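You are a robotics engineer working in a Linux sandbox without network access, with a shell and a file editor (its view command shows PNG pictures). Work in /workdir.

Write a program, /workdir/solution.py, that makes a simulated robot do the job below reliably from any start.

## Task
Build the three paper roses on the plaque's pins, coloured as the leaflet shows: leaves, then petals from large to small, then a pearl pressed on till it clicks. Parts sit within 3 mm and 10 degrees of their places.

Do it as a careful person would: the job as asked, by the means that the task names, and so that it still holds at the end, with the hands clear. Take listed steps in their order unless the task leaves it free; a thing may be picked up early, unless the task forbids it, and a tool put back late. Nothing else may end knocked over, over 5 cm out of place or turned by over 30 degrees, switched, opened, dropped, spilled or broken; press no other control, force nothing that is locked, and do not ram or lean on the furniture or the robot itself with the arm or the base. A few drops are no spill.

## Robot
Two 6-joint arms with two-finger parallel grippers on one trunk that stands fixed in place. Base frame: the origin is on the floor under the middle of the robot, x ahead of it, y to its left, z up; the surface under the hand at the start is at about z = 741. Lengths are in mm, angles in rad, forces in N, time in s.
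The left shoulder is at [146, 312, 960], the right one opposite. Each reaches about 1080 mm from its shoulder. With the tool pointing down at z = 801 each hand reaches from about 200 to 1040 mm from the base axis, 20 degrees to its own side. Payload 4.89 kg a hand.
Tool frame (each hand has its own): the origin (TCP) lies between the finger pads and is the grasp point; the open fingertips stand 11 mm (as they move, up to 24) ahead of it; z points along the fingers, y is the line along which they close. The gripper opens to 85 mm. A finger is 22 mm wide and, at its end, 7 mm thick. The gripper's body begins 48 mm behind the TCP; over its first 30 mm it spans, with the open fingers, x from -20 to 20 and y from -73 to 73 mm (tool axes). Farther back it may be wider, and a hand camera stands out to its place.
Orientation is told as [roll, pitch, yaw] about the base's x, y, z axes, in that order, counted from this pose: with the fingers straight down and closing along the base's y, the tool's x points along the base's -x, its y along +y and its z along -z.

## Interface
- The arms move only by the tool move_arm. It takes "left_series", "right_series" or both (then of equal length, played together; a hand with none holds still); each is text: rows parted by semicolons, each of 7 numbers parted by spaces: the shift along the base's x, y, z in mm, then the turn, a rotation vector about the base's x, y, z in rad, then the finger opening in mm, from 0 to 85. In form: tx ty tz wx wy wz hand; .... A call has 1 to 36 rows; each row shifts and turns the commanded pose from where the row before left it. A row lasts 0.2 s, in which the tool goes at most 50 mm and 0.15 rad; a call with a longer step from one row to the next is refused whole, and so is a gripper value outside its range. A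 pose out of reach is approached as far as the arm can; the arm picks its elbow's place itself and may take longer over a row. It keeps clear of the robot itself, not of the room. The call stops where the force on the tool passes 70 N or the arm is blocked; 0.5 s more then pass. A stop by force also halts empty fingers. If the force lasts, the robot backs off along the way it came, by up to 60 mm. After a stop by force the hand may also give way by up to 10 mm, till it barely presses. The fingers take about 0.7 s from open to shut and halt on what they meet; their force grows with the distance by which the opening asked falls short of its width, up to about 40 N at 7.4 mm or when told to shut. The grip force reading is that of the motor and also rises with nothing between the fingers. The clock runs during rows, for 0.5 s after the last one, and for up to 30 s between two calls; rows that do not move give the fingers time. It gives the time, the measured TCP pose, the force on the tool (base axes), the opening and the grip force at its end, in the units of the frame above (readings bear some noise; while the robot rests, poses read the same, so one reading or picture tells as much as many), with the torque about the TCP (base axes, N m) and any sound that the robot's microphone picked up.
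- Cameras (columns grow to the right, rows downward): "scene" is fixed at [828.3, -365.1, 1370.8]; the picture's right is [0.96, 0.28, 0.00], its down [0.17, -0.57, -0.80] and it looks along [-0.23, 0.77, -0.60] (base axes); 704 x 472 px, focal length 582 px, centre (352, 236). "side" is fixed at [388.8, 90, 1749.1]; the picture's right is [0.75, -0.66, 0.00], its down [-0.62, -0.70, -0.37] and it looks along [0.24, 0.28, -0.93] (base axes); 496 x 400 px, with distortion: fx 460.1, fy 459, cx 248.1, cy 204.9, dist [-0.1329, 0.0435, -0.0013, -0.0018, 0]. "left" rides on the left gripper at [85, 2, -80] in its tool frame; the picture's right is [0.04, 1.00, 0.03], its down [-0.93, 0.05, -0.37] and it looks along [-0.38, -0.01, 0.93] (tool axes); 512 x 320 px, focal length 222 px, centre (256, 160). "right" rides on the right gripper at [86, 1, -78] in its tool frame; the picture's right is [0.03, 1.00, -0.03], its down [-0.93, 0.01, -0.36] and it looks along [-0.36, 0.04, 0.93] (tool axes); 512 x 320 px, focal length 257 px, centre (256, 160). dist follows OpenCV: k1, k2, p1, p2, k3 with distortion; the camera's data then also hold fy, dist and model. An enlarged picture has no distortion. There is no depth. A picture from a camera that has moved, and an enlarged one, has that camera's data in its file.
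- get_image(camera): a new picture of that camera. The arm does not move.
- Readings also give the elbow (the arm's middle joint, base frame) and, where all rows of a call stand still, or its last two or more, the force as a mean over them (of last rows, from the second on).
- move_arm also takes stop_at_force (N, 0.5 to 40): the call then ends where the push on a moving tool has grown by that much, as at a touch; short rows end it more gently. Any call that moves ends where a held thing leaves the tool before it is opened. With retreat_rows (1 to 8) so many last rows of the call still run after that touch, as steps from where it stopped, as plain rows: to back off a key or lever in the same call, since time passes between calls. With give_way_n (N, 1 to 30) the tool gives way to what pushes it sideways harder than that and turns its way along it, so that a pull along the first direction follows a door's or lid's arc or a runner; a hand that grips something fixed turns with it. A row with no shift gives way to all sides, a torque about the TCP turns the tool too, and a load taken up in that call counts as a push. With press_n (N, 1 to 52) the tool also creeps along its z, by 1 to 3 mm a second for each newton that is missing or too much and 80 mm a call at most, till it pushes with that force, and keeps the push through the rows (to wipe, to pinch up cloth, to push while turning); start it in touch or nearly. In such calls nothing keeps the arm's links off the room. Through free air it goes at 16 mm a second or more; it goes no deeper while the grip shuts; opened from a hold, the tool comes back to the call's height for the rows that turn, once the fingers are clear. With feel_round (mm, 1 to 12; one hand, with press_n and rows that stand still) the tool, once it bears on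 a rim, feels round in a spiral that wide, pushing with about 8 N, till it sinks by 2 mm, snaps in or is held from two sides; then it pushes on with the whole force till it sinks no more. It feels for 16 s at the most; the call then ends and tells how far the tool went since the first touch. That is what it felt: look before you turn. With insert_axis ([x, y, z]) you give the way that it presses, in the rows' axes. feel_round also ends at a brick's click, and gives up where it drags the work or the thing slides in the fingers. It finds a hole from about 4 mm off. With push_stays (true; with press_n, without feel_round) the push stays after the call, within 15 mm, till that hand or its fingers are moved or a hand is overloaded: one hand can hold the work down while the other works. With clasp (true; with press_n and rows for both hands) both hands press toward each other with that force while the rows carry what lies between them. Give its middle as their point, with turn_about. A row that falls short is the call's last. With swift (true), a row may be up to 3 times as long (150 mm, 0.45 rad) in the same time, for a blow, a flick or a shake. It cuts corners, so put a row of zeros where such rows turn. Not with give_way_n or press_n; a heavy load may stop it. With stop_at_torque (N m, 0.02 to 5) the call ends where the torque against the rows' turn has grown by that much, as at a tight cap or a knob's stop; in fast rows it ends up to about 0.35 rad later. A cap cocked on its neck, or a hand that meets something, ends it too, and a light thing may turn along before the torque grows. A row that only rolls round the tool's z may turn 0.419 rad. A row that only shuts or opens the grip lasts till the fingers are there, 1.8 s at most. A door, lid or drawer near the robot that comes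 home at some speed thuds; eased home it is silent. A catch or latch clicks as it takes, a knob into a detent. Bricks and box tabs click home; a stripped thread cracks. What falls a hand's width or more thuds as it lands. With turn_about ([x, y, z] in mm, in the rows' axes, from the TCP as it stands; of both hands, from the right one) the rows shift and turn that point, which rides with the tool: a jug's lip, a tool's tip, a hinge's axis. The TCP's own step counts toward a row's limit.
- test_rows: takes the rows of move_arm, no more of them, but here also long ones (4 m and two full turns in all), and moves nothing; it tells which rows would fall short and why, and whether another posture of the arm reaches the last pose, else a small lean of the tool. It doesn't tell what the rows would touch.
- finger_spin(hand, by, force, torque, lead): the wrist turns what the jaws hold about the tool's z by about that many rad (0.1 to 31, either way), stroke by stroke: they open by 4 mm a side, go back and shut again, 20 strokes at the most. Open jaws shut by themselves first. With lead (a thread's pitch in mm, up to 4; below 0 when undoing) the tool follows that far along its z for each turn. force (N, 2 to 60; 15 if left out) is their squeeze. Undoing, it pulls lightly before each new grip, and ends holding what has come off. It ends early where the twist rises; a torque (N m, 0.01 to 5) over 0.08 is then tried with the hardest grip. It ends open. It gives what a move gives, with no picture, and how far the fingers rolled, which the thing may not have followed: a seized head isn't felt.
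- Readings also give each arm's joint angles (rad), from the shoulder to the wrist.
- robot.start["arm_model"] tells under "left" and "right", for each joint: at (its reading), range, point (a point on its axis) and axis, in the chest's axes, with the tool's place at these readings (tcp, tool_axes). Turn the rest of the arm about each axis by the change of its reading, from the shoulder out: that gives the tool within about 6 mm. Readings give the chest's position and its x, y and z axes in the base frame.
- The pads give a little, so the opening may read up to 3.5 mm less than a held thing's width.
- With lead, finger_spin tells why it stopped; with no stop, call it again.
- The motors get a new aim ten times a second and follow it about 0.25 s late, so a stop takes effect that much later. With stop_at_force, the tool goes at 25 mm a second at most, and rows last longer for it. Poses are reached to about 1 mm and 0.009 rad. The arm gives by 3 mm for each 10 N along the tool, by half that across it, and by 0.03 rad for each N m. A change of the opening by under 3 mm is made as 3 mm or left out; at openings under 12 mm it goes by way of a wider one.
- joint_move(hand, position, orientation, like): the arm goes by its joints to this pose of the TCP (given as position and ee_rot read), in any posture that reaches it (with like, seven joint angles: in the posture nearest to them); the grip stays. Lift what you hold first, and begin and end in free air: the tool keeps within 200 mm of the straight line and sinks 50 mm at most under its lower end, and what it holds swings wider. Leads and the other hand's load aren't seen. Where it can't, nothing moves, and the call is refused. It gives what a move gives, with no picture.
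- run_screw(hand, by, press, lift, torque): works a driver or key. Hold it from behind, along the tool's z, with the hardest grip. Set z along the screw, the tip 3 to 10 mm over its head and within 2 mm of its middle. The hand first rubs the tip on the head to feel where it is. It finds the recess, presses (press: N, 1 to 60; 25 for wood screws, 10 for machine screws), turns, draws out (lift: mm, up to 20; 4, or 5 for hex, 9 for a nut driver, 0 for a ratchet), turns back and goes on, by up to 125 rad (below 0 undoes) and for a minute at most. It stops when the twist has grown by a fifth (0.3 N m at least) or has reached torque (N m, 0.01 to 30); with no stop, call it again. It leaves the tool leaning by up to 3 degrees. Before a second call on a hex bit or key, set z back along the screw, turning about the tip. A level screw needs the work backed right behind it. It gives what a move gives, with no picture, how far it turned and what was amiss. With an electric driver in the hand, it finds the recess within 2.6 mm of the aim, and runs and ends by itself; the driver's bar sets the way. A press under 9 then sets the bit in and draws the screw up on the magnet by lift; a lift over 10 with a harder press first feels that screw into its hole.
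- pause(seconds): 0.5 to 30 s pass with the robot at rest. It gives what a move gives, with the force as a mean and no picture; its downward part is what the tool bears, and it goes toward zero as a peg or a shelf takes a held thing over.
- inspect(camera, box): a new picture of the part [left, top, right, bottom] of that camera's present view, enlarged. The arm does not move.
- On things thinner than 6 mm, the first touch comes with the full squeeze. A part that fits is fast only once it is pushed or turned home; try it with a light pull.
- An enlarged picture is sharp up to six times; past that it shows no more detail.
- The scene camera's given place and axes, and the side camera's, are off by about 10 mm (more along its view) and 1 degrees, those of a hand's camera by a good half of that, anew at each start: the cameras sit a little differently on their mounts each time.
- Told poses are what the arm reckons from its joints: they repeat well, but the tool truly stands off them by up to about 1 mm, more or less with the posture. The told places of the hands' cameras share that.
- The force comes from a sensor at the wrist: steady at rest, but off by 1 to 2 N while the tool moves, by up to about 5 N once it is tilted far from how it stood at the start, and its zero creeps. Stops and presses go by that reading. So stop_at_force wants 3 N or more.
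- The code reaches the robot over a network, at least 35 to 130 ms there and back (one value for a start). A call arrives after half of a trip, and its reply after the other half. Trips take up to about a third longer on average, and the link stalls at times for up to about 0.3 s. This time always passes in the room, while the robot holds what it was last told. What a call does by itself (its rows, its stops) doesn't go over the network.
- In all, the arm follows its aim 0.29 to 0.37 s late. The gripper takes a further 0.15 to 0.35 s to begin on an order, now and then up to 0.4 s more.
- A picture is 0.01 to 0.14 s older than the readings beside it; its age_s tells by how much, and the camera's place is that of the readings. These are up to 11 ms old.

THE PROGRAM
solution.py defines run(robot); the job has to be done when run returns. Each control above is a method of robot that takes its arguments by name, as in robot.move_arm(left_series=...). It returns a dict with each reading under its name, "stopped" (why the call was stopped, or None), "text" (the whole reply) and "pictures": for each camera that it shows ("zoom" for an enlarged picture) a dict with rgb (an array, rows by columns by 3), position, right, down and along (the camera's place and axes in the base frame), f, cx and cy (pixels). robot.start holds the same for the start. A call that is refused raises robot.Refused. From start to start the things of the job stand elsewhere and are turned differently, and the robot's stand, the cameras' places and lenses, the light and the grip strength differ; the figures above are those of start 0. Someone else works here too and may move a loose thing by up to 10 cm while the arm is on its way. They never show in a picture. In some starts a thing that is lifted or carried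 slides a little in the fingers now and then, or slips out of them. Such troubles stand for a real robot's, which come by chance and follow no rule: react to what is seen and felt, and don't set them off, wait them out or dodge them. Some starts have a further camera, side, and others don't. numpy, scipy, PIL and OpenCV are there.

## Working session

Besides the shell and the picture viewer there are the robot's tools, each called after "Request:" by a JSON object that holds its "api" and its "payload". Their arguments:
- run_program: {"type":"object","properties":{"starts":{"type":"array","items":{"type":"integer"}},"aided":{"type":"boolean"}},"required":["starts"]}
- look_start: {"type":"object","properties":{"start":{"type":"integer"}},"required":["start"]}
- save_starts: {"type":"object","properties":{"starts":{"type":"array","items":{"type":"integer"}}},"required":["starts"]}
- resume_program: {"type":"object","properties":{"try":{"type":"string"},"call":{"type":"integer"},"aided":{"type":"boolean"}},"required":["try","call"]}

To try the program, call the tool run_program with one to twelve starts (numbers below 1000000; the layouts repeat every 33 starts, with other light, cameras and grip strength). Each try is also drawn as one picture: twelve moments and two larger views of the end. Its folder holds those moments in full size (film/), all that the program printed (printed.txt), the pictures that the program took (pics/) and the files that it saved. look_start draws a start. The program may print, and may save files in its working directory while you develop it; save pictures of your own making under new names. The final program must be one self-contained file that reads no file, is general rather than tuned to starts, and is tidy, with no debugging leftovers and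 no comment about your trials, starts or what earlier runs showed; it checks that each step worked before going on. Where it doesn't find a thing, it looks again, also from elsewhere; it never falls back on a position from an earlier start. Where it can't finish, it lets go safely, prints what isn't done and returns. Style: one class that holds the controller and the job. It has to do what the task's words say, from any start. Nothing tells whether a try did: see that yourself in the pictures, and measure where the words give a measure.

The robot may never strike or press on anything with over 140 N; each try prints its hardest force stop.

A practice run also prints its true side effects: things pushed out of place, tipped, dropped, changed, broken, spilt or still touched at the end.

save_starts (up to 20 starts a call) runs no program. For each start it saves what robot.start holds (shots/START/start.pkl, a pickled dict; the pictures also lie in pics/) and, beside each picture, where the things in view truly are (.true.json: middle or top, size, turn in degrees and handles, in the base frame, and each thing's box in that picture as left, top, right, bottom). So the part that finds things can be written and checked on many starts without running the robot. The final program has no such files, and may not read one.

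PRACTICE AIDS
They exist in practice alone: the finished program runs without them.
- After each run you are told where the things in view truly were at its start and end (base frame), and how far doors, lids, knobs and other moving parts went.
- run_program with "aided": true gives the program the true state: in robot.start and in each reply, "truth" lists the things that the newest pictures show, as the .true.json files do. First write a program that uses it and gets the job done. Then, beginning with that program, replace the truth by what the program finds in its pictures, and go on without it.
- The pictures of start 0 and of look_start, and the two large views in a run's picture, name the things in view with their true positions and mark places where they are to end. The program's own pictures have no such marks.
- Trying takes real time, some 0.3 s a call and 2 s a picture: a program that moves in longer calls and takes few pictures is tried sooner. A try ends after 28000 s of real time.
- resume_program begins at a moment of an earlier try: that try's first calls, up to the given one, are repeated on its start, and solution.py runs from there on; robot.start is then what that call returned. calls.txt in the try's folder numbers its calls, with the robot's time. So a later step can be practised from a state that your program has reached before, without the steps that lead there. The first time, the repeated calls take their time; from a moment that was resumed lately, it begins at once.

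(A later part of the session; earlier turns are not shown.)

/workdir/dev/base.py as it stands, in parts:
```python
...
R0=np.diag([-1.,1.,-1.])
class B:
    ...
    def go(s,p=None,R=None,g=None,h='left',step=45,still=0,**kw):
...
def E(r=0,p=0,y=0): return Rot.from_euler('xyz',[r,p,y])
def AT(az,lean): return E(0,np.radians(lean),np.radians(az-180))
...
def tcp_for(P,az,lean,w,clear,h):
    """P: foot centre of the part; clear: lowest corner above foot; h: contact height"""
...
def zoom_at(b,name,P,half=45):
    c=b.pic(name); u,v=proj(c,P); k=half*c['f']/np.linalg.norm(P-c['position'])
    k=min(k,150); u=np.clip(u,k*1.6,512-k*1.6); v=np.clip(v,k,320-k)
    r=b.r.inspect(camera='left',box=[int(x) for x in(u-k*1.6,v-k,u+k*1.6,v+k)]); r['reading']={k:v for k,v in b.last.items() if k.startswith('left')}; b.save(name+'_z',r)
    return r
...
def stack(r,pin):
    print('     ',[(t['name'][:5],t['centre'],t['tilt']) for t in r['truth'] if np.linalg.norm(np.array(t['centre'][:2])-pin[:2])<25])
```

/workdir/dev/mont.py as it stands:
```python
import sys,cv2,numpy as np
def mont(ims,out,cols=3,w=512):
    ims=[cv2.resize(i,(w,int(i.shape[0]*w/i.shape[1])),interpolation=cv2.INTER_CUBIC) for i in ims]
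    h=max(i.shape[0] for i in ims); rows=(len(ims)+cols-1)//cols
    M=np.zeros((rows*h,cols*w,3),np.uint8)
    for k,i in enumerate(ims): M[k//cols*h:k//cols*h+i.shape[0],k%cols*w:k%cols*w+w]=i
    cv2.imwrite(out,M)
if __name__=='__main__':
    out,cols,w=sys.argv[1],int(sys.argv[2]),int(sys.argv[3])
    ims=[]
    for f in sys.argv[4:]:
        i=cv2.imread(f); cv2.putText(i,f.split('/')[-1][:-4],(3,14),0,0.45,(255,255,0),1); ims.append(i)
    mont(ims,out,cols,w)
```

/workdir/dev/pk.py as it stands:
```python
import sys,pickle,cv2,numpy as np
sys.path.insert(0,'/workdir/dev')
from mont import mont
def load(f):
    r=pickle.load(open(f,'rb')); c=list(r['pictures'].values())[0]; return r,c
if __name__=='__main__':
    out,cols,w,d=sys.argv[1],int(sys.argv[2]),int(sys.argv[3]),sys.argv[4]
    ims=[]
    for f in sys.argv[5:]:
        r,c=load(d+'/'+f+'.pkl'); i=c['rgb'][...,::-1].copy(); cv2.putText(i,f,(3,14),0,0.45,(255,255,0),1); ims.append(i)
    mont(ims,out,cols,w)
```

Request:
{"api": "resume_program", "payload": {"try": "runs/008_start0", "call": 141, "aided": true}}

```text
start 0: the program ran to its end; ended at 223 s after 78 calls; force stops 0; side effects: none; picture: runs/010_start0/film.png
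truly, at the start (base frame, mm): leaf ring middle [742.0, 541.0, 745.0], turned -4.0 degrees; leaf ring middle [421.0, 318.0, 745.0], turned 115.0 degrees; leaf ring middle [472.0, 464.0, 745.0], turned -81.0 degrees; large petal cup middle [641.0, 151.0, 747.0], turned 131.0 degrees; large petal cup middle [663.0, 538.0, 747.0], turned -162.0 degrees; large petal cup middle [573.0, 506.0, 747.0], turned 75.0 degrees; medium petal cup middle [413.0, 521.0, 747.0], turned -20.0 degrees; medium petal cup middle [461.0, 230.0, 747.0], turned -3.0 degrees; medium petal cup middle [705.0, 432.0, 747.0], turned -75.0 degrees; small petal cup middle [729.0, 379.0, 747.0], turned -115.0 degrees; small petal cup middle [707.0, 264.0, 747.0], turned -88.0 degrees; small petal cup middle [826.0, 499.0, 747.0], turned 107.0 degrees; pearl stud middle [777.0, 85.0, 747.0], turned -103.0 degrees; pearl stud middle [743.0, 111.0, 747.0], turned 57.0 degrees; pearl stud middle [474.0, 368.0, 747.0], turned 61.0 degrees; short shop wall middle [590.0, -26.0, 788.0], turned -82.0 degrees
truly, at the end (base frame, mm): leaf ring middle [742.0, 541.0, 745.0], turned -4.0 degrees; leaf ring middle [580.0, 312.0, 757.0], turned 106.0 degrees; leaf ring middle [472.0, 464.0, 745.0], turned -81.0 degrees; large petal cup middle [580.0, 312.0, 764.0], turned 132.0 degrees; large petal cup middle [663.0, 538.0, 747.0], turned -162.0 degrees; large petal cup middle [573.0, 506.0, 747.0], turned 75.0 degrees; medium petal cup middle [413.0, 521.0, 747.0], turned -20.0 degrees; medium petal cup middle [580.0, 312.0, 770.0], turned -2.0 degrees; medium petal cup middle [705.0, 432.0, 747.0], turned -75.0 degrees; small petal cup middle [729.0, 379.0, 747.0], turned -115.0 degrees; small petal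 cup middle [580.0, 312.0, 776.0], turned -84.0 degrees; small petal cup middle [826.0, 499.0, 747.0], turned 107.0 degrees; pearl stud middle [777.0, 85.0, 747.0], turned -103.0 degrees; pearl stud middle [743.0, 111.0, 747.0], turned 57.0 degrees; pearl stud middle [400.0, 268.0, 747.0], turned 159.0 degrees; door plaque middle [570.0, 312.0, 762.0], turned -91.0 degrees
0 [577.3, 305.1, 813.9] [-0.001, 0.524, -1.918] [-0.3, 1.2, 0.4] 5.1 0.1 []
z 6 187.2 [577.3, 304.9, 812.7] [-0.001, 0.524, -1.918] [-0.6, 1.2, 0.6] 5.1 0.1 []
z 7 188.5 [577.3, 305.3, 811.8] [-0.001, 0.524, -1.918] [-0.4, 1.4, 0.7] 5.1 0.1 []
z 8 189.7 [577.3, 305.1, 810.9] [-0.001, 0.524, -1.918] [-0.3, 1.1, 0.5] 5.1 0.1 []
z 9 190.9 [577.4, 305.0, 809.8] [-0.001, 0.524, -1.918] [0.0, 1.0, 0.5] 5.1 0.0 []
      [('leaf ', [580.0, 312.0, 757.0], 0), ('large', [580.0, 312.0, 764.0], 0), ('mediu', [580.0, 312.0, 770.0], 0), ('small', [580.0, 312.0, 776.0], 0), ('door ', [570.0, 312.0, 762.0], 0)]
      [('leaf ', [580.0, 312.0, 757.0], 0), ('large', [580.0, 312.0, 764.0], 0), ('mediu', [580.0, 312.0, 770.0], 0), ('small', [580.0, 312.0, 776.0], 0), ('door ', [570.0, 312.0, 762.0], 0)]
touch 200.4 [578.7, 310.4, 812.3] [0.002, 0.003, -1.569] [0.3, -0.5, 0.2] 0.0 28.4 []
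press 0 201.6 [578.5, 310.5, 810.3] [0.002, 0.003, -1.569] [-0.5, -0.1, 0.6] 0.0 28.9 []
press 1 202.9 [578.5, 310.6, 809.3] [0.002, 0.003, -1.569] [-0.1, 0.2, 0.4] 0.0 29.3 []
press 2 204.1 [578.7, 310.6, 807.0] [0.002, 0.003, -1.569] [0.0, 0.2, 0.2] 0.0 28.6 []
press 3 205.3 [578.5, 310.5, 806.2] [0.002, 0.003, -1.569] [-0.4, 0.1, 0.3] 0.0 28.9 []
press 4 206.5 [578.6, 310.4, 806.1] [0.002, 0.003, -1.569] [-1.2, 0.3, 4.9] 0.0 28.9 []
press 5 207.8 [578.6, 310.4, 806.0] [0.002, 0.003, -1.569] [-1.9, 0.2, 7.6] 0.0 28.9 []
press 6 209.0 [578.7, 310.4, 806.0] [0.002, 0.005, -1.569] [-2.8, 0.1, 10.3] 0.0 28.9 []
press 7 210.2 [578.7, 310.4, 805.8] [0.004, 0.005, -1.569] [-4.0, 0.3, 14.9] 0.0 29.9 []
press 8 211.5 [578.7, 310.4, 805.7] [0.004, 0.005, -1.569] [-4.9, 0.4, 17.9] 0.0 30.1 []
press 9 212.7 [578.7, 310.4, 805.7] [0.004, 0.005, -1.569] [-6.4, 0.5, 22.7] 0.0 30.2 []
press 10 213.9 [578.8, 310.5, 805.8] [0.004, 0.005, -1.569] [-7.0, 0.4, 25.2] 0.0 30.0 []
press 11 215.1 [578.8, 310.5, 805.8] [0.005, 0.007, -1.569] [-8.2, 0.6, 30.0] 0.0 30.3 []
press 12 216.4 [578.8, 310.5, 805.8] [0.005, 0.007, -1.569] [-8.9, 0.5, 32.8] 0.0 29.7 []
press 13 217.6 [578.8, 310.5, 805.8] [0.005, 0.007, -1.569] [-10.4, 0.6, 38.0] 0.0 29.9 []
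press 14 218.8 [578.8, 310.5, 805.8] [0.005, 0.007, -1.569] [-10.9, 0.4, 40.3] 0.0 30.0 []
press 15 220.1 [578.8, 310.4, 805.8] [0.007, 0.007, -1.569] [-12.2, 0.5, 45.4] 0.0 30.6 []
      [('leaf ', [580.0, 312.0, 757.0], 0), ('large', [580.0, 312.0, 764.0], 0), ('mediu', [580.0, 312.0, 770.0], 0), ('small', [580.0, 312.0, 776.0], 0), ('door ', [570.0, 312.0, 762.0], 0)]
```

```bash
cd /workdir; head -15 runs/010_start0/printed.txt | cut -c1-150; python3 dev/pk.py /tmp/b.png 4 400 runs/010_start0 p1_z a0_z a1_z a2_z a3_z a4_z a5_z a6_z
```

```text
   truth pearl stud [441.0, 259.0, 747.0] 8.0 86 [738.0, 755.0]
hold [-5.63429910e+00  9.59038791e-16  2.20740577e+01]
down 159.5 [441.7, 240.9, 765.0] [0.01, 0.96, -1.562] [0.5, 1.5, 0.5] 30.0 0.1 []
   truth pearl stud [441.0, 259.0, 747.0] 8.0 86 [738.0, 755.0]
grip 161.2 [441.7, 240.5, 765.5] [0.008, 0.96, -1.562] [0.1, 0.6, 2.4] 5.7 0.0 []
   truth pearl stud [433.0, 267.0, 747.0] -152.0 87 [738.0, 756.0]
low 742.3813184002769
STOPPED stopped in row 3 (left hand): the force on the tool changed by as much
set 167.0 [440.8, 279.0, 774.8] [-0.004, -0.611, -1.569] [2.0, -1.3, 1.9] 5.7 0.0 []
   truth pearl stud [432.0, 267.0, 747.0] -154.0 87 [738.0, 755.0]
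   truth pearl stud [399.0, 265.0, 747.0] 159.0 87 [738.0, 756.0]
grip 175.2 [396.1, 258.0, 775.4] [-0.001, 0.524, -1.918] [-1.5, 0.3, 4.6] 5.7 1.7 []
   truth pearl stud [400.0, 267.0, 747.0] 159.0 88 [738.0, 755.0]
      [('leaf ', [580.0, 312.0, 757.0], 0), ('large', [580.0, 312.0, 764.0], 0), ('mediu', [580.0, 312.0, 770.0], 0), ('small', [580.0, 312.0, 776.0],
z 0 179.9 [577.1, 305.2, 819.0] [-0.001, 0.524, -1.918] [-0.5, 1.2, 0.0] 5.1 0.1 []
```

View /tmp/b.png

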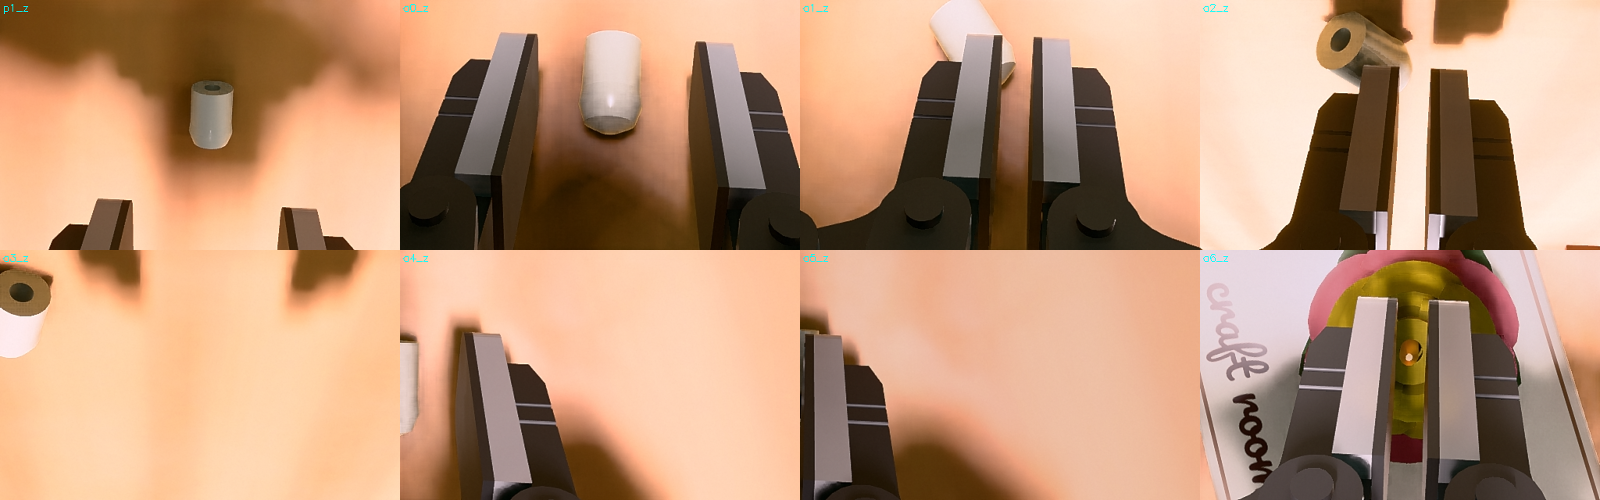

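```bash
cd /workdir; grep -n "" runs/010_start0/calls.txt | sed -n '150,155p'; cat dev/base.py > solution.py; cat >> solution.py <<'E'
def pearl(r,P):
    return min(r['truth'],key=lambda t:np.linalg.norm(np.array(t['centre'])-P))
def run(robot):
    b=B(robot); b.g['left']=30
    for lean in (55,30,0,-35):
        M=AT(90,lean).as_matrix()@R0; c=np.array([-11 if lean>0 else 11,0,23.3]); p=np.array([380,240,741])-M@c
        b.go(p+[0,0,30],AT(90,lean)); b.go(p+[0,0,5]); r=b.go(p-[0,0,6],step=0.5,stop_at_force=3)
        M=E(*r['left_ee_rot']).as_matrix()@R0
        print(lean,'corner z',(r['left_position']+M@c)[2].round(2),r['left_wrist_force']); b.go(p+[0,0,30])
    P=np.array([441,259,747.])
    for k,(lean,off) in enumerate([(55,-3),(55,-1.5),(55,0),(50,1.5)]):
        b.go(P+[0,0,70],AT(90,0)); P=np.array(pearl(robot.get_image(camera='left'),P)['centre'])
        p,_=tcp_for([P[0],P[1],741],90,0,13,1,6); b.go(p,still=1); b.go(g=8,still=1); b.go(g=24,still=1); b.go(p+[0,0,30])
        P=np.array(pearl(robot.get_image(camera='left'),P)['centre'])
        bead=P+[0,-3.5,0.3]; M=AT(90,lean).as_matrix()@R0
        corner=bead+[0,-off,0]; corner[2]=741.3
        p=corner-M@[-11,0,24]; hold=M.T@(bead-p)
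        b.go(p+[0,0,30],AT(90,lean)); b.go(p+[0,0,6],still=1); b.p['left']=np.array(b.last['left_position']); b.go(p,step=3,still=1)
        print('err',(b.last['left_position']-p).round(1))
        b.go(g=8,still=1); r=zoom_at(b,'a%d'%k,bead,25); t=pearl(r,P); print(lean,off,b.last['left_opening'],b.last['left_gripper_force'],t['centre'],t['tilt'])
        if b.last['left_opening']<10: return
        b.go(p+[0,0,30]); M2=AT(90,lean-90).as_matrix()@R0; b.go(bead+[0,0,30]-M2@hold,AT(90,lean-90)); t=pearl(zoom_at(b,'b%d'%k,bead+[0,0,30],25),P); print('   up',b.last['left_opening'],t['centre'],t['tilt'])
        b.go(p+[0,0,30],AT(90,lean)); b.go(p+[0,0,0.5],step=10); b.go(g=24,still=1); b.go(p+[0,0,30])
E
```

```text
150:150 155.1 s move_arm
151:151 155.1 s get_image
152:152 155.2 s inspect
153:153 157.2 s move_arm
154:154 158.2 s move_arm
155:155 159.5 s move_arm
```

Request:
{"api": "resume_program", "payload": {"try": "runs/010_start0", "call": 150, "aided": true}}

```text
start 0: the program ran to its end; ended at 275 s after 100 calls; force stops 0; side effects: none; picture: runs/011_start0/film.png
truly, at the start (base frame, mm): leaf ring middle [742.0, 541.0, 745.0], turned -4.0 degrees; leaf ring middle [421.0, 318.0, 745.0], turned 115.0 degrees; leaf ring middle [472.0, 464.0, 745.0], turned -81.0 degrees; large petal cup middle [641.0, 151.0, 747.0], turned 131.0 degrees; large petal cup middle [663.0, 538.0, 747.0], turned -162.0 degrees; large petal cup middle [573.0, 506.0, 747.0], turned 75.0 degrees; medium petal cup middle [413.0, 521.0, 747.0], turned -20.0 degrees; medium petal cup middle [461.0, 230.0, 747.0], turned -3.0 degrees; medium petal cup middle [705.0, 432.0, 747.0], turned -75.0 degrees; small petal cup middle [729.0, 379.0,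 747.0], turned -115.0 degrees; small petal cup middle [707.0, 264.0, 747.0], turned -88.0 degrees; small petal cup middle [826.0, 499.0, 747.0], turned 107.0 degrees; pearl stud middle [777.0, 85.0, 747.0], turned -103.0 degrees; pearl stud middle [743.0, 111.0, 747.0], turned 57.0 degrees; pearl stud middle [474.0, 368.0, 747.0], turned 61.0 degrees; short shop wall middle [590.0, -26.0, 788.0], turned -82.0 degrees
truly, at the end (base frame, mm): leaf ring middle [742.0, 541.0, 745.0], turned -4.0 degrees; leaf ring middle [580.0, 312.0, 757.0], turned 107.0 degrees; leaf ring middle [472.0, 464.0, 745.0], turned -81.0 degrees; large petal cup middle [580.0, 312.0, 764.0], turned 132.0 degrees; large petal cup middle [663.0, 538.0, 747.0], turned -162.0 degrees; large petal cup middle [573.0, 506.0, 747.0], turned 75.0 degrees; medium petal cup middle [413.0, 521.0, 747.0], turned -20.0 degrees; medium petal cup middle [580.0, 312.0, 770.0], turned -2.0 degrees; medium petal cup middle [705.0, 432.0, 747.0], turned -75.0 degrees; small petal cup middle [729.0, 379.0, 747.0], turned -115.0 degrees; small petal cup middle [580.0, 312.0, 776.0], turned -84.0 degrees; small petal cup middle [826.0, 499.0, 747.0], turned 107.0 degrees; pearl stud middle [777.0, 85.0, 747.0], turned -103.0 degrees; pearl stud middle [743.0, 111.0, 747.0], turned 57.0 degrees; pearl stud middle [445.0, 261.0, 747.0], turned 5.0 degrees; door plaque middle [570.0, 312.0, 762.0], turned -91.0 degrees
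STOPPED stopped in row 13 (left hand): the force on the tool changed by as muc
55 corner z 740.83 [0.4, 1.7, 0.4]
STOPPED stopped in row 12 (left hand): the force on the tool changed by as muc
30 corner z 740.72 [-0.4, 0.8, 0.2]
STOPPED stopped in row 12 (left hand): the force on the tool changed by as muc
0 corner z 740.86 [-0.8, -0.2, 0.3]
STOPPED stopped in row 13 (left hand): the force on the tool changed by as muc
-35 corner z 740.78 [1.4, -2.0, -0.3]
err [ 0.4 -0.9  0.5]
55 -3 12.4 17.1 [442.0, 260.0, 747.0] 86
   up 12.4 [441.0, 255.0, 773.0] 4
err [ 0.4 -1.2 -0.1]
55 -1.5 12.4 16.6 [442.0, 260.0, 747.0] 86
   up 12.4 [442.0, 256.0, 773.0] 5
err [ 0.3 -0.2 -0.8]
55 0 12.4 17.7 [443.0, 261.0, 747.0] 86
   up 12.4 [444.0, 257.0, 773.0] 4
err [-0.1 -0.4  0.6]
50 1.5 12.4 17.8 [444.0, 261.0, 747.0] 87
   up 12.4 [445.0, 256.0, 773.0] 3
```

```bash
cd /workdir; cat >> dev/base.py <<'E'
def pearl(r,P):
    return min([t for t in r['truth'] if 'pearl' in t['name']],key=lambda t:np.linalg.norm(np.array(t['centre'])-P))
E
cat dev/base.py > solution.py; cat >> solution.py <<'E'
def run(robot):
    b=B(robot); b.g['left']=24; lean=52; off=-1; pin=np.array([579.6,312,783.])
    P=np.array([441,259,747.])
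    bead=P+[0,-3.5,0.3]; M=AT(90,lean).as_matrix()@R0
    corner=bead+[0,-off,0]; corner[2]=741.4
    p=corner-M@[-11,0,24]; hold=M.T@(bead-p)
    b.go(p+[0,0,50],AT(90,lean)); b.go(p+[0,0,6],still=1); b.go(p,step=3,still=1)
    b.go(g=8,still=1); print(b.last['left_opening'])
    if b.last['left_opening']<10: return
    b.go(p+[0,0,30]); M=AT(90,lean-86.5).as_matrix()@R0; p=bead-M@hold; p[2]+=741.4-(p+M@[11,0,24])[2]
    b.go(p+[0,0,25],AT(90,lean-86.5)); b.go(p+[0,0,5]); b.go(p,step=2,still=1); print('set',pearl(zoom_at(b,'a2',bead,25),P))
    b.go(g=26,still=2); b.go(p+[0,0,40]); t=pearl(zoom_at(b,'a3',bead,25),P); print(t)
    if t['tilt']>5: return
    P=np.array(t['centre']); P[2]=741
    p,foot=tcp_for(P,70,30,13,5,12.5)
    b.go(p+[0,0,40],AT(70,30)); b.go(p,still=1); zoom_at(b,'a4',bead,25); b.go(g=7,still=2); print(b.last['left_opening'],pearl(zoom_at(b,'a5',bead,25),P))
    b.go(p+[0,0,55]); p,_=tcp_for(pin+[0,0,3],70,30,13,5,12.5)
    b.go(p+[0,0,10]); b.go(p,still=3); print(pearl(zoom_at(b,'a6',pin,25),pin))
    def sh():
        r=b.last; print(r['left_position'][2],r['left_wrist_force'],[l for l in r['text'].split('\n') if not l.startswith(('left','right','chest','time','stop'))])
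    for i in range(6):
        b.go(b.p['left']-[0,0,1.5],still=2); sh()
        if b.last['left_wrist_force'][2]>5: break
    print(pearl(zoom_at(b,'a7',pin,25),pin))
    b.go(g=24,still=2); b.go(b.p['left']+[0,0,40]); t=pearl(zoom_at(b,'a8',pin,25),pin); print(t)
    if t['tilt']>15: return
    b.go(pin+[0,0,24+25],AT(90,0),g=0,still=3)
    b.go(pin+[0,0,24+5],step=1,stop_at_force=3); sh()
    for i in range(12):
        b.go(b.p['left']-[0,0,2],still=2); sh()
        if b.last['left_wrist_force'][2]>35: break
    b.go(b.p['left']+[0,0,50]); b.go(g=60); stack(zoom_at(b,'a9',pin,25),pin)
E
```

```text
(no output)
```

Request:
{"api": "resume_program", "payload": {"try": "runs/010_start0", "call": 150, "aided": true}}

```text
start 0: the program ran to its end; ended at 210 s after 53 calls; force stops 0; side effects: none; picture: runs/012_start0/film.png
truly, at the start (base frame, mm): leaf ring middle [742.0, 541.0, 745.0], turned -4.0 degrees; leaf ring middle [421.0, 318.0, 745.0], turned 115.0 degrees; leaf ring middle [472.0, 464.0, 745.0], turned -81.0 degrees; large petal cup middle [641.0, 151.0, 747.0], turned 131.0 degrees; large petal cup middle [663.0, 538.0, 747.0], turned -162.0 degrees; large petal cup middle [573.0, 506.0, 747.0], turned 75.0 degrees; medium petal cup middle [413.0, 521.0, 747.0], turned -20.0 degrees; medium petal cup middle [461.0, 230.0, 747.0], turned -3.0 degrees; medium petal cup middle [705.0, 432.0, 747.0], turned -75.0 degrees; small petal cup middle [729.0, 379.0, 747.0], turned -115.0 degrees; small petal cup middle [707.0, 264.0, 747.0], turned -88.0 degrees; small petal cup middle [826.0, 499.0, 747.0], turned 107.0 degrees; pearl stud middle [777.0, 85.0, 747.0], turned -103.0 degrees; pearl stud middle [743.0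, 111.0, 747.0], turned 57.0 degrees; pearl stud middle [474.0, 368.0, 747.0], turned 61.0 degrees; short shop wall middle [590.0, -26.0, 788.0], turned -82.0 degrees
truly, at the end (base frame, mm): leaf ring middle [742.0, 541.0, 745.0], turned -4.0 degrees; leaf ring middle [580.0, 312.0, 757.0], turned 106.0 degrees; leaf ring middle [472.0, 464.0, 745.0], turned -81.0 degrees; large petal cup middle [580.0, 312.0, 764.0], turned 132.0 degrees; large petal cup middle [663.0, 538.0, 747.0], turned -162.0 degrees; large petal cup middle [573.0, 506.0, 747.0], turned 75.0 degrees; medium petal cup middle [413.0, 521.0, 747.0], turned -20.0 degrees; medium petal cup middle [580.0, 312.0, 770.0], turned -2.0 degrees; medium petal cup middle [705.0, 432.0, 747.0], turned -75.0 degrees; small petal cup middle [729.0, 379.0, 747.0], turned -115.0 degrees; small petal cup middle [580.0, 312.0, 776.0], turned -84.0 degrees; small petal cup middle [826.0, 499.0, 747.0], turned 107.0 degrees; pearl stud middle [777.0, 85.0, 747.0], turned -103.0 degrees; pearl stud middle [743.0, 111.0, 747.0], turned 57.0 degrees; pearl stud middle [580.0, 312.0, 785.0], turned 66.0 degrees; door plaque middle [570.0, 312.0, 762.0], turned -91.0 degrees
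12.4
set {'name': 'pearl stud', 'centre': [442.0, 256.0, 753.0], 'size': [13.0, 13.0, 18.0], 'yaw': 67.0, 'tilt': 1, 'foot_top_z': [743.0, 762.0]}
{'name': 'pearl stud', 'centre': [442.0, 256.0, 750.0], 'size': [13.0, 13.0, 18.0], 'yaw': 66.0, 'tilt': 0, 'foot_top_z': [741.0, 759.0]}
12.4 {'name': 'pearl stud', 'centre': [442.0, 256.0, 750.0], 'size': [13.0, 13.0, 18.0], 'yaw': 66.0, 'tilt': 0, 'foot_top_z': [741.0, 759.0]}
{'name': 'pearl stud', 'centre': [580.0, 312.0, 795.0], 'size': [13.0, 13.0, 18.0], 'yaw': 66.0, 'tilt': 0, 'foot_top_z': [786.0, 804.0]}
816.1 [-0.2, 1.0, 0.7] []
814.1 [-0.4, 1.5, 0.5] []
812.1 [-0.3, 1.4, 0.1] []
811.2 [-0.6, 1.4, 0.0] []
809.4 [-0.3, 1.4, 0.6] []
808.6 [-0.4, 1.6, 1.2] []
{'name': 'pearl stud', 'centre': [580.0, 312.0, 786.0], 'size': [13.0, 13.0, 18.0], 'yaw': 66.0, 'tilt': 0, 'foot_top_z': [777.0, 795.0]}
{'name': 'pearl stud', 'centre': [580.0, 312.0, 786.0], 'size': [13.0, 13.0, 18.0], 'yaw': 66.0, 'tilt': 0, 'foot_top_z': [777.0, 795.0]}
STOPPED stopped in row 16 (left hand): the force on the tool changed by as muc
818.5 [0.1, -0.1, 0.6] []
818.3 [-0.5, 0.2, 4.7] []
818.1 [-1.6, -0.2, 9.8] []
817.9 [-1.2, -0.5, 14.4] []
817.2 [-1.4, -1.7, 15.0] ['heard: snap']
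817.1 [-3.7, -0.6, 20.0] []
817.0 [-3.6, 0.2, 24.5] []
817.0 [-3.9, -1.7, 29.1] []
816.9 [-5.5, 0.1, 34.1] []
816.9 [-6.4, -1.3, 38.8] []
      [('leaf ', [580.0, 312.0, 757.0], 0), ('large', [580.0, 312.0, 764.0], 0), ('mediu', [580.0, 312.0, 770.0], 0), ('small', [580.0, 312.0, 776.0], 0), ('pearl', [580.0, 312.0, 785.0], 0), ('door ', [570.0, 312.0, 762.0], 0)]
```

```bash
cd /workdir; cat dev/base.py > solution.py; cat >> solution.py <<'E'
def nr(robot,P):
    return min(robot.get_image(camera='left')['truth'],key=lambda t:np.linalg.norm(np.array(t['centre'])-P))
def run(robot):
    b=B(robot)
    b.go([350,-450,1100],h='right')
    b.go([421,318,900],AT(120,30))
    for name,P,w,h,rels in [('leaf',[421,318,745],52,8,[(0,30),(9,30),(18,30),(27,30),(36,30),(18,15),(0,15),(36,15),(18,40),(0,40)]),('medium',[461,230,747],37,11,[(0,30),(9,30),(18,30),(27,30),(9,42)])]:
      P=np.array(P,float)
      for rel,lean in rels:
        t=nr(robot,P); P=np.array(t['centre']); az=(t['yaw']-rel-90)%72+90
        p,foot=tcp_for([P[0],P[1],741],az,lean,w,0.8,h)
        b.go(p+[0,0,30],AT(az,lean),g=w+14); b.go(p,step=15,still=1)
        b.go(g=w-9,still=2); b.go(p+[0,0,30]); u=nr(robot,P)
        print(name,rel,lean,b.last['left_opening'],b.last['left_gripper_force'],np.array(u['centre'])-P,u['yaw']-t['yaw'],u['tilt'])
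        b.go(p+[0,0,1],step=15); b.go(g=w+14,still=1); b.go(p+[0,0,30])
    for name,P,w,h in [('medium',[461,230,747],37,11),('leaf',[421,318,745],52,8),('small',[707,264,747],26,11),('large',[641,151,747],48,11)]:
        t=nr(robot,P); P=np.array(t['centre']); az=(t['yaw']-18-140)%72+140 if name!='small' else 100
        p,foot=tcp_for([P[0],P[1],741],az,30,w,0.8,h)
        b.go(b.p['left']+[0,0,60]); b.go(p+[0,0,80],AT(az,30),g=w+14); b.go(p,step=15,still=1); b.go(g=w-9,still=2); b.go(p+[0,0,80])
        P=np.array({'medium':[360,120,741],'leaf':[360,330,741],'small':[450,120,741],'large':[420,230,741]}[name],float)
        p,foot=tcp_for(P,100,30,w,0.8,h); b.go(p+[0,0,80],AT(100,30)); b.go(p+[0,0,1],step=15); b.go(g=w+14,still=1); b.go(p+[0,0,30])
        p,foot=tcp_for(P,100,56,w,0.8,h); b.go(p+[0,0,30],AT(100,56)); b.go(p,step=15,still=1); b.go(g=w-9,still=2); b.go(p+[0,0,50])
        M=AT(100,-48).as_matrix()@R0; p=P+[0,0,w/2+5]-M@foot
        b.go(p+[0,0,30],AT(100,-48)); b.go(p,step=10); u=nr(robot,P); print(name,'held',u['centre'],u['tilt'])
        b.go(g=w+16,still=3); b.go(p+[0,0,60]); b.go(P+[0,0,70],AT(100,30)); u=nr(robot,P); print('   fell',u['centre'],u['tilt']); zoom_at(b,name,np.array(u['centre']),35)
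E
```

```text
(no output)
```

Request:
{"api": "run_program", "payload": {"starts": [0], "aided": true}}

```text
start 0: the program ran to its end; ended at 268 s after 229 calls; force stops 0; side effects: leaves broken; picture: runs/013_start0/film.png
truly, at the start (base frame, mm): leaf ring middle [742.0, 541.0, 745.0], turned -4.0 degrees; leaf ring middle [421.0, 318.0, 745.0], turned 115.0 degrees; leaf ring middle [472.0, 464.0, 745.0], turned -81.0 degrees; large petal cup middle [641.0, 151.0, 747.0], turned 131.0 degrees; large petal cup middle [663.0, 538.0, 747.0], turned -162.0 degrees; large petal cup middle [573.0, 506.0, 747.0], turned 75.0 degrees; medium petal cup middle [413.0, 521.0, 747.0], turned -20.0 degrees; medium petal cup middle [461.0, 230.0, 747.0], turned -3.0 degrees; medium petal cup middle [705.0, 432.0, 747.0], turned -75.0 degrees; small petal cup middle [729.0, 379.0, 747.0], turned -115.0 degrees; small petal cup middle [707.0, 264.0, 747.0], turned -88.0 degrees; small petal cup middle [826.0, 499.0, 747.0], turned 107.0 degrees; pearl stud middle [777.0, 85.0, 747.0], turned -103.0 degrees; pearl stud middle [743.0, 111.0, 747.0], turned 57.0 degrees; pearl stud middle [474.0, 368.0, 747.0], turned 61.0 degrees; short shop wall middle [590.0, -26.0, 788.0], turned -82.0 degrees
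truly, at the end (base frame, mm): leaf ring middle [742.0, 541.0, 745.0], turned -4.0 degrees; leaf ring middle [362.0, 305.0, 745.0], turned 42.0 degrees; leaf ring middle [472.0, 464.0, 745.0], turned -81.0 degrees; large petal cup middle [426.0, 218.0, 747.0], turned 71.0 degrees; large petal cup middle [663.0, 538.0, 747.0], turned -162.0 degrees; large petal cup middle [573.0, 506.0, 747.0], turned 75.0 degrees; medium petal cup middle [413.0, 521.0, 747.0], turned -20.0 degrees; medium petal cup middle [362.0, 101.0, 747.0], turned -105.0 degrees; medium petal cup middle [705.0, 432.0, 747.0], turned -75.0 degrees; small petal cup middle [729.0, 379.0, 747.0], turned -115.0 degrees; small petal cup middle [454.0, 109.0, 747.0], turned -81.0 degrees; small petal cup middle [826.0, 499.0, 747.0], turned 107.0 degrees; pearl stud middle [777.0, 85.0, 747.0], turned -103.0 degrees; pearl stud middle [743.0, 111.0, 747.0], turned 57.0 degrees; pearl stud middle [474.0, 368.0, 747.0], turned 61.0 degrees; door plaque middle [570.0, 312.0, 762.0], turned -91.0 degrees
leaf 0 30 45.6 6.9 [ 0.  0. 30.] 0.0 0
leaf 9 30 45.6 6.6 [ 0.  2. 30.] -7.0 5
leaf 18 30 45.9 8.0 [ 1.  0. 30.] 0.0 0
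leaf 27 30 45.1 6.6 [-2.  0. 31.] 10.0 10
leaf 36 30 45.1 7.2 [ 0.  0. 30.] 1.0 0
leaf 18 15 45.1 7.5 [ 0.  0. 30.] 0.0 0
STOPPED stopped in row 3 (left hand): the held thing left the tool; the comman
leaf 0 15 42.9 0.1 [-1.  1.  0.] 1.0 0
leaf 36 15 45.1 6.2 [ 0.  0. 29.] 4.0 0
STOPPED stopped in row 1 (left hand): the held thing left the tool; the comman
leaf 18 40 44.8 3.8 [-1.  2. 28.] 0.0 0
leaf 0 40 44.0 3.0 [-1.  1. 30.] 0.0 0
medium 0 30 34.8 29.1 [ 0.  0. 30.] 0.0 0
medium 9 30 34.8 24.1 [ 0.  0. 30.] -1.0 0
medium 18 30 35.1 30.6 [ 0. -1. 30.] 0.0 0
medium 27 30 34.8 24.3 [ 0.  1. 30.] 0.0 0
medium 9 42 34.8 23.8 [ 0.  0. 30.] 0.0 0
medium held [359.0, 124.0, 763.0] 103
   fell [362.0, 101.0, 747.0] 0
leaf held [360.0, 333.0, 770.0] 104
   fell [362.0, 305.0, 745.0] 0
small held [451.0, 126.0, 761.0] 104
   fell [454.0, 109.0, 747.0] 0
large held [420.0, 234.0, 770.0] 104
   fell [426.0, 218.0, 747.0] 0
```

```bash
cd /workdir; cat dev/base.py > solution.py; cat >> solution.py <<'E'
def nr(robot,P):
    return min(robot.get_image(camera='left')['truth'],key=lambda t:np.linalg.norm(np.array(t['centre'])-P))
def run(robot):
    b=B(robot)
    b.go([350,-450,1100],h='right')
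    b.go([421,318,900],AT(120,30))
    P=np.array([421,318,745.]); w=52
    for g in (53,52,51,50,49,48,47,46,45,44,43,42,40,50):
        t=nr(robot,P); P=np.array(t['centre']); az=(t['yaw']-18-90)%72+90
        p,foot=tcp_for([P[0],P[1],741],az,30,w,0.8,8)
        b.go(p+[0,0,30],AT(az,30),g=w+10); b.go(p,step=15,still=1)
        r=b.go(g=g,still=2); o=r['left_opening'],r['left_gripper_force'],[l for l in r['text'].split('\n') if not l.startswith(('left','right','chest','time','stop'))]; b.go(p+[0,0,30]); u=nr(robot,P)
        print(g,o,b.last['time'],b.last['left_opening'],b.last['left_gripper_force'],np.array(u['centre'])-P,u['yaw']-t['yaw'],u['tilt'],u['size'],list(u)[6:])
        b.go(p+[0,0,1],step=15); b.go(g=w+10,still=1); b.go(p+[0,0,30])
    zoom_at(b,'end',P,35)
E
```

```text
(no output)
```

Request:
{"api": "run_program", "payload": {"starts": [0], "aided": true}}

```text
start 0: the program ran to its end; ended at 118 s after 130 calls; force stops 0; side effects: leaves broken; picture: runs/014_start0/film.png
truly, at the start (base frame, mm): leaf ring middle [742.0, 541.0, 745.0], turned -4.0 degrees; leaf ring middle [421.0, 318.0, 745.0], turned 115.0 degrees; leaf ring middle [472.0, 464.0, 745.0], turned -81.0 degrees; large petal cup middle [641.0, 151.0, 747.0], turned 131.0 degrees; large petal cup middle [663.0, 538.0, 747.0], turned -162.0 degrees; large petal cup middle [573.0, 506.0, 747.0], turned 75.0 degrees; medium petal cup middle [413.0, 521.0, 747.0], turned -20.0 degrees; medium petal cup middle [461.0, 230.0, 747.0], turned -3.0 degrees; medium petal cup middle [705.0, 432.0, 747.0], turned -75.0 degrees; small petal cup middle [729.0, 379.0, 747.0], turned -115.0 degrees; small petal cup middle [707.0, 264.0, 747.0], turned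 -88.0 degrees; small petal cup middle [826.0, 499.0, 747.0], turned 107.0 degrees; pearl stud middle [777.0, 85.0, 747.0], turned -103.0 degrees; pearl stud middle [743.0, 111.0, 747.0], turned 57.0 degrees; pearl stud middle [474.0, 368.0, 747.0], turned 61.0 degrees; short shop wall middle [590.0, -26.0, 788.0], turned -82.0 degrees
truly, at the end (base frame, mm): leaf ring middle [742.0, 541.0, 745.0], turned -4.0 degrees; leaf ring middle [426.0, 319.0, 745.0], turned 114.0 degrees; leaf ring middle [472.0, 464.0, 745.0], turned -81.0 degrees; large petal cup middle [641.0, 151.0, 747.0], turned 131.0 degrees; large petal cup middle [663.0, 538.0, 747.0], turned -162.0 degrees; large petal cup middle [573.0, 506.0, 747.0], turned 75.0 degrees; medium petal cup middle [413.0, 521.0, 747.0], turned -20.0 degrees; medium petal cup middle [461.0, 230.0, 747.0], turned -3.0 degrees; medium petal cup middle [705.0, 432.0, 747.0], turned -75.0 degrees; small petal cup middle [729.0, 379.0, 747.0], turned -115.0 degrees; small petal cup middle [707.0, 264.0, 747.0], turned -88.0 degrees; small petal cup middle [826.0, 499.0, 747.0], turned 107.0 degrees; pearl stud middle [777.0, 85.0, 747.0], turned -103.0 degrees; pearl stud middle [743.0, 111.0, 747.0], turned 57.0 degrees; pearl stud middle [474.0, 368.0, 747.0], turned 61.0 degrees; door plaque middle [570.0, 312.0, 762.0], turned -91.0 degrees
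53 (53.7, 0.7, []) 10.4 53.7 0.9 [ 0.  0. 31.] -1.0 0 [54.0, 52.0, 9.0] []
STOPPED stopped in row 3 (left hand): the held thing left the tool; the comman
52 (52.1, 0.0, ['heard: crack']) 18.9 52.1 0.1 [1. 0. 0.] 0.0 0 [54.0, 52.0, 9.0] []
51 (51.3, 0.2, []) 26.8 51.3 0.0 [0. 0. 0.] 0.0 0 [54.0, 52.0, 9.0] []
50 (50.5, 0.5, []) 34.7 50.5 0.3 [ 0.  0. 30.] 0.0 0 [54.0, 52.0, 9.0] []
49 (49.7, 0.8, []) 42.8 49.7 0.1 [ 0.  0. 30.] 0.0 0 [54.0, 52.0, 9.0] []
48 (48.1, 2.5, []) 50.5 48.1 2.4 [ 0.  1. 30.] 0.0 0 [54.0, 52.0, 9.0] []
STOPPED stopped in row 3 (left hand): the held thing left the tool; the comman
47 (46.7, 0.4, []) 58.8 46.7 0.0 [0. 0. 0.] 0.0 0 [54.0, 52.0, 9.0] []
46 (45.9, 1.0, []) 66.6 45.9 0.9 [ 0.  1. 30.] 0.0 0 [54.0, 52.0, 9.0] []
45 (45.6, 2.0, []) 74.5 45.6 1.3 [ 0.  0. 30.] 0.0 0 [54.0, 52.0, 9.0] []
44 (45.1, 2.3, []) 82.6 44.8 1.8 [ 0.  0. 30.] -1.0 0 [54.0, 52.0, 9.0] []
43 (44.0, 3.2, []) 90.7 44.0 3.5 [ 0.  0. 30.] 0.0 0 [54.0, 52.0, 9.0] []
42 (43.2, 4.9, []) 98.8 43.2 5.1 [ 0.  1. 30.] 0.0 0 [54.0, 52.0, 9.0] []
40 (42.9, 6.3, []) 106.8 42.9 6.1 [ 0.  0. 30.] 0.0 0 [54.0, 52.0, 9.0] []
50 (50.0, 0.2, []) 114.7 50.0 0.0 [0. 0. 0.] 0.0 0 [54.0, 52.0, 9.0] []
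```

```bash
cd /workdir; grep -il crack -r runs/01[34]* runs/006* | head; python3 dev/pk.py /tmp/b.png 3 600 runs 014_start0/end_z 013_start0/leaf_z 006_start0/leaf_c_z; ls runs/014_start0 runs/014_start0/film
```

```text
runs/014_start0/printed.txt
runs/014_start0:
calls.txt
end.pkl
end_z.pkl
film
film.png
pics
printed.txt
solution.py

runs/014_start0/film:
00_0s.png
01_11s.png
02_23s.png
03_35s.png
04_46s.png
05_58s.png
06_63s.png
07_75s.png
08_85s.png
09_96s.png
10_107s.png
11_118s.png
```

View /tmp/b.png

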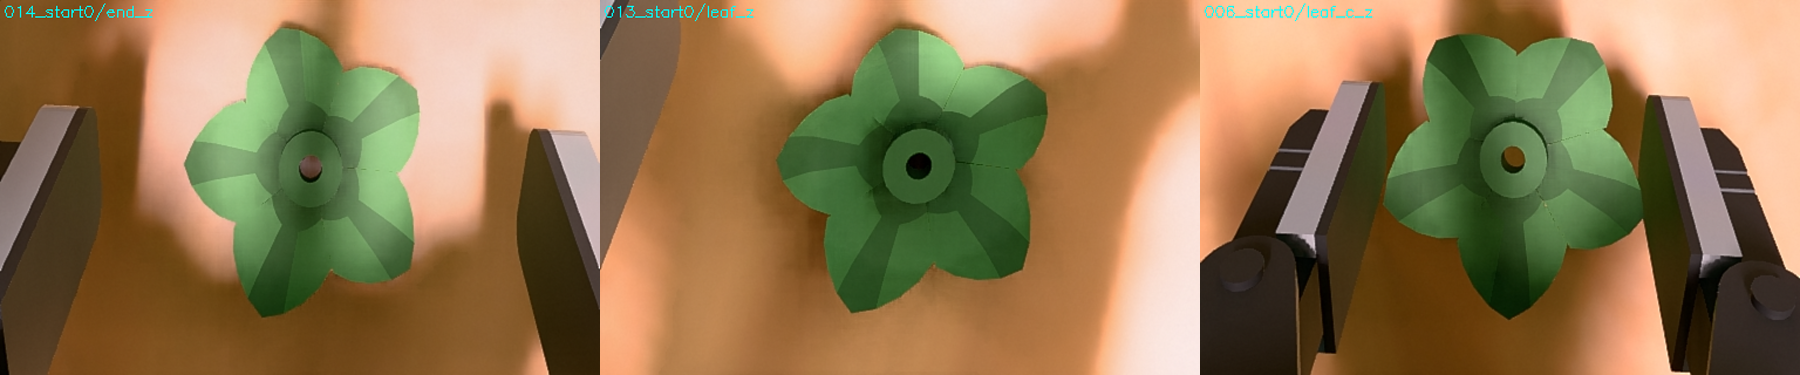

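```bash
cd /workdir; cat dev/base.py > solution.py; cat >> solution.py <<'E'
def nr(robot,P):
    return min(robot.get_image(camera='left')['truth'],key=lambda t:np.linalg.norm(np.array(t['centre'])-P))
def st(r): return '%.1f/%.1f%s'%(r['left_opening'],r['left_gripper_force'],' CRACK' if 'crack' in r['text'] else '')
def run(robot):
    b=B(robot)
    k=int(robot.start['pictures']['left']['f']*10)%3
    plans=[[(0,[53,50,47,44]),(18,[56,53,50,47]),(0,[50,47])],
           [(0,[54,51,48,45]),(18,[55,52,49,46]),(0,[48])],
           [(0,[52,49,46]),(18,[57,54,51,48]),(18,[50])]][k]
    b.go([350,-450,1100],h='right')
    b.go([421,318,900],AT(120,30))
    w=52
    for n,(P,(rel,gs)) in enumerate(zip([[421,318,745.],[472,464,745.],[742,541,745.]],plans)):
        t=nr(robot,np.array(P)); P=np.array(t['centre']); az=(t['yaw']-rel-72)%36+72
        p,foot=tcp_for([P[0],P[1],t['foot_top_z'][0]],az,30,w,1,8)
        b.go(p+[0,0,60],AT(az,30),g=w+10); b.go(p,step=15,still=1); zoom_at(b,'a%d'%n,P,35)
        o=[(g,st(b.go(g=g,still=2))) for g in gs]; b.go(p+[0,0,30]); u=nr(robot,P); zoom_at(b,'b%d'%n,P+[0,0,30],35)
        print(rel,round((az+90-t['yaw'])%180),o,st(b.last),np.array(u['centre'])-P,u['yaw']-t['yaw'],u['tilt'])
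        b.go(p+[0,0,1],step=15); b.go(g=w+10,still=3); zoom_at(b,'c%d'%n,P,35); b.go(p+[0,0,60])
E
```

```text
(no output)
```

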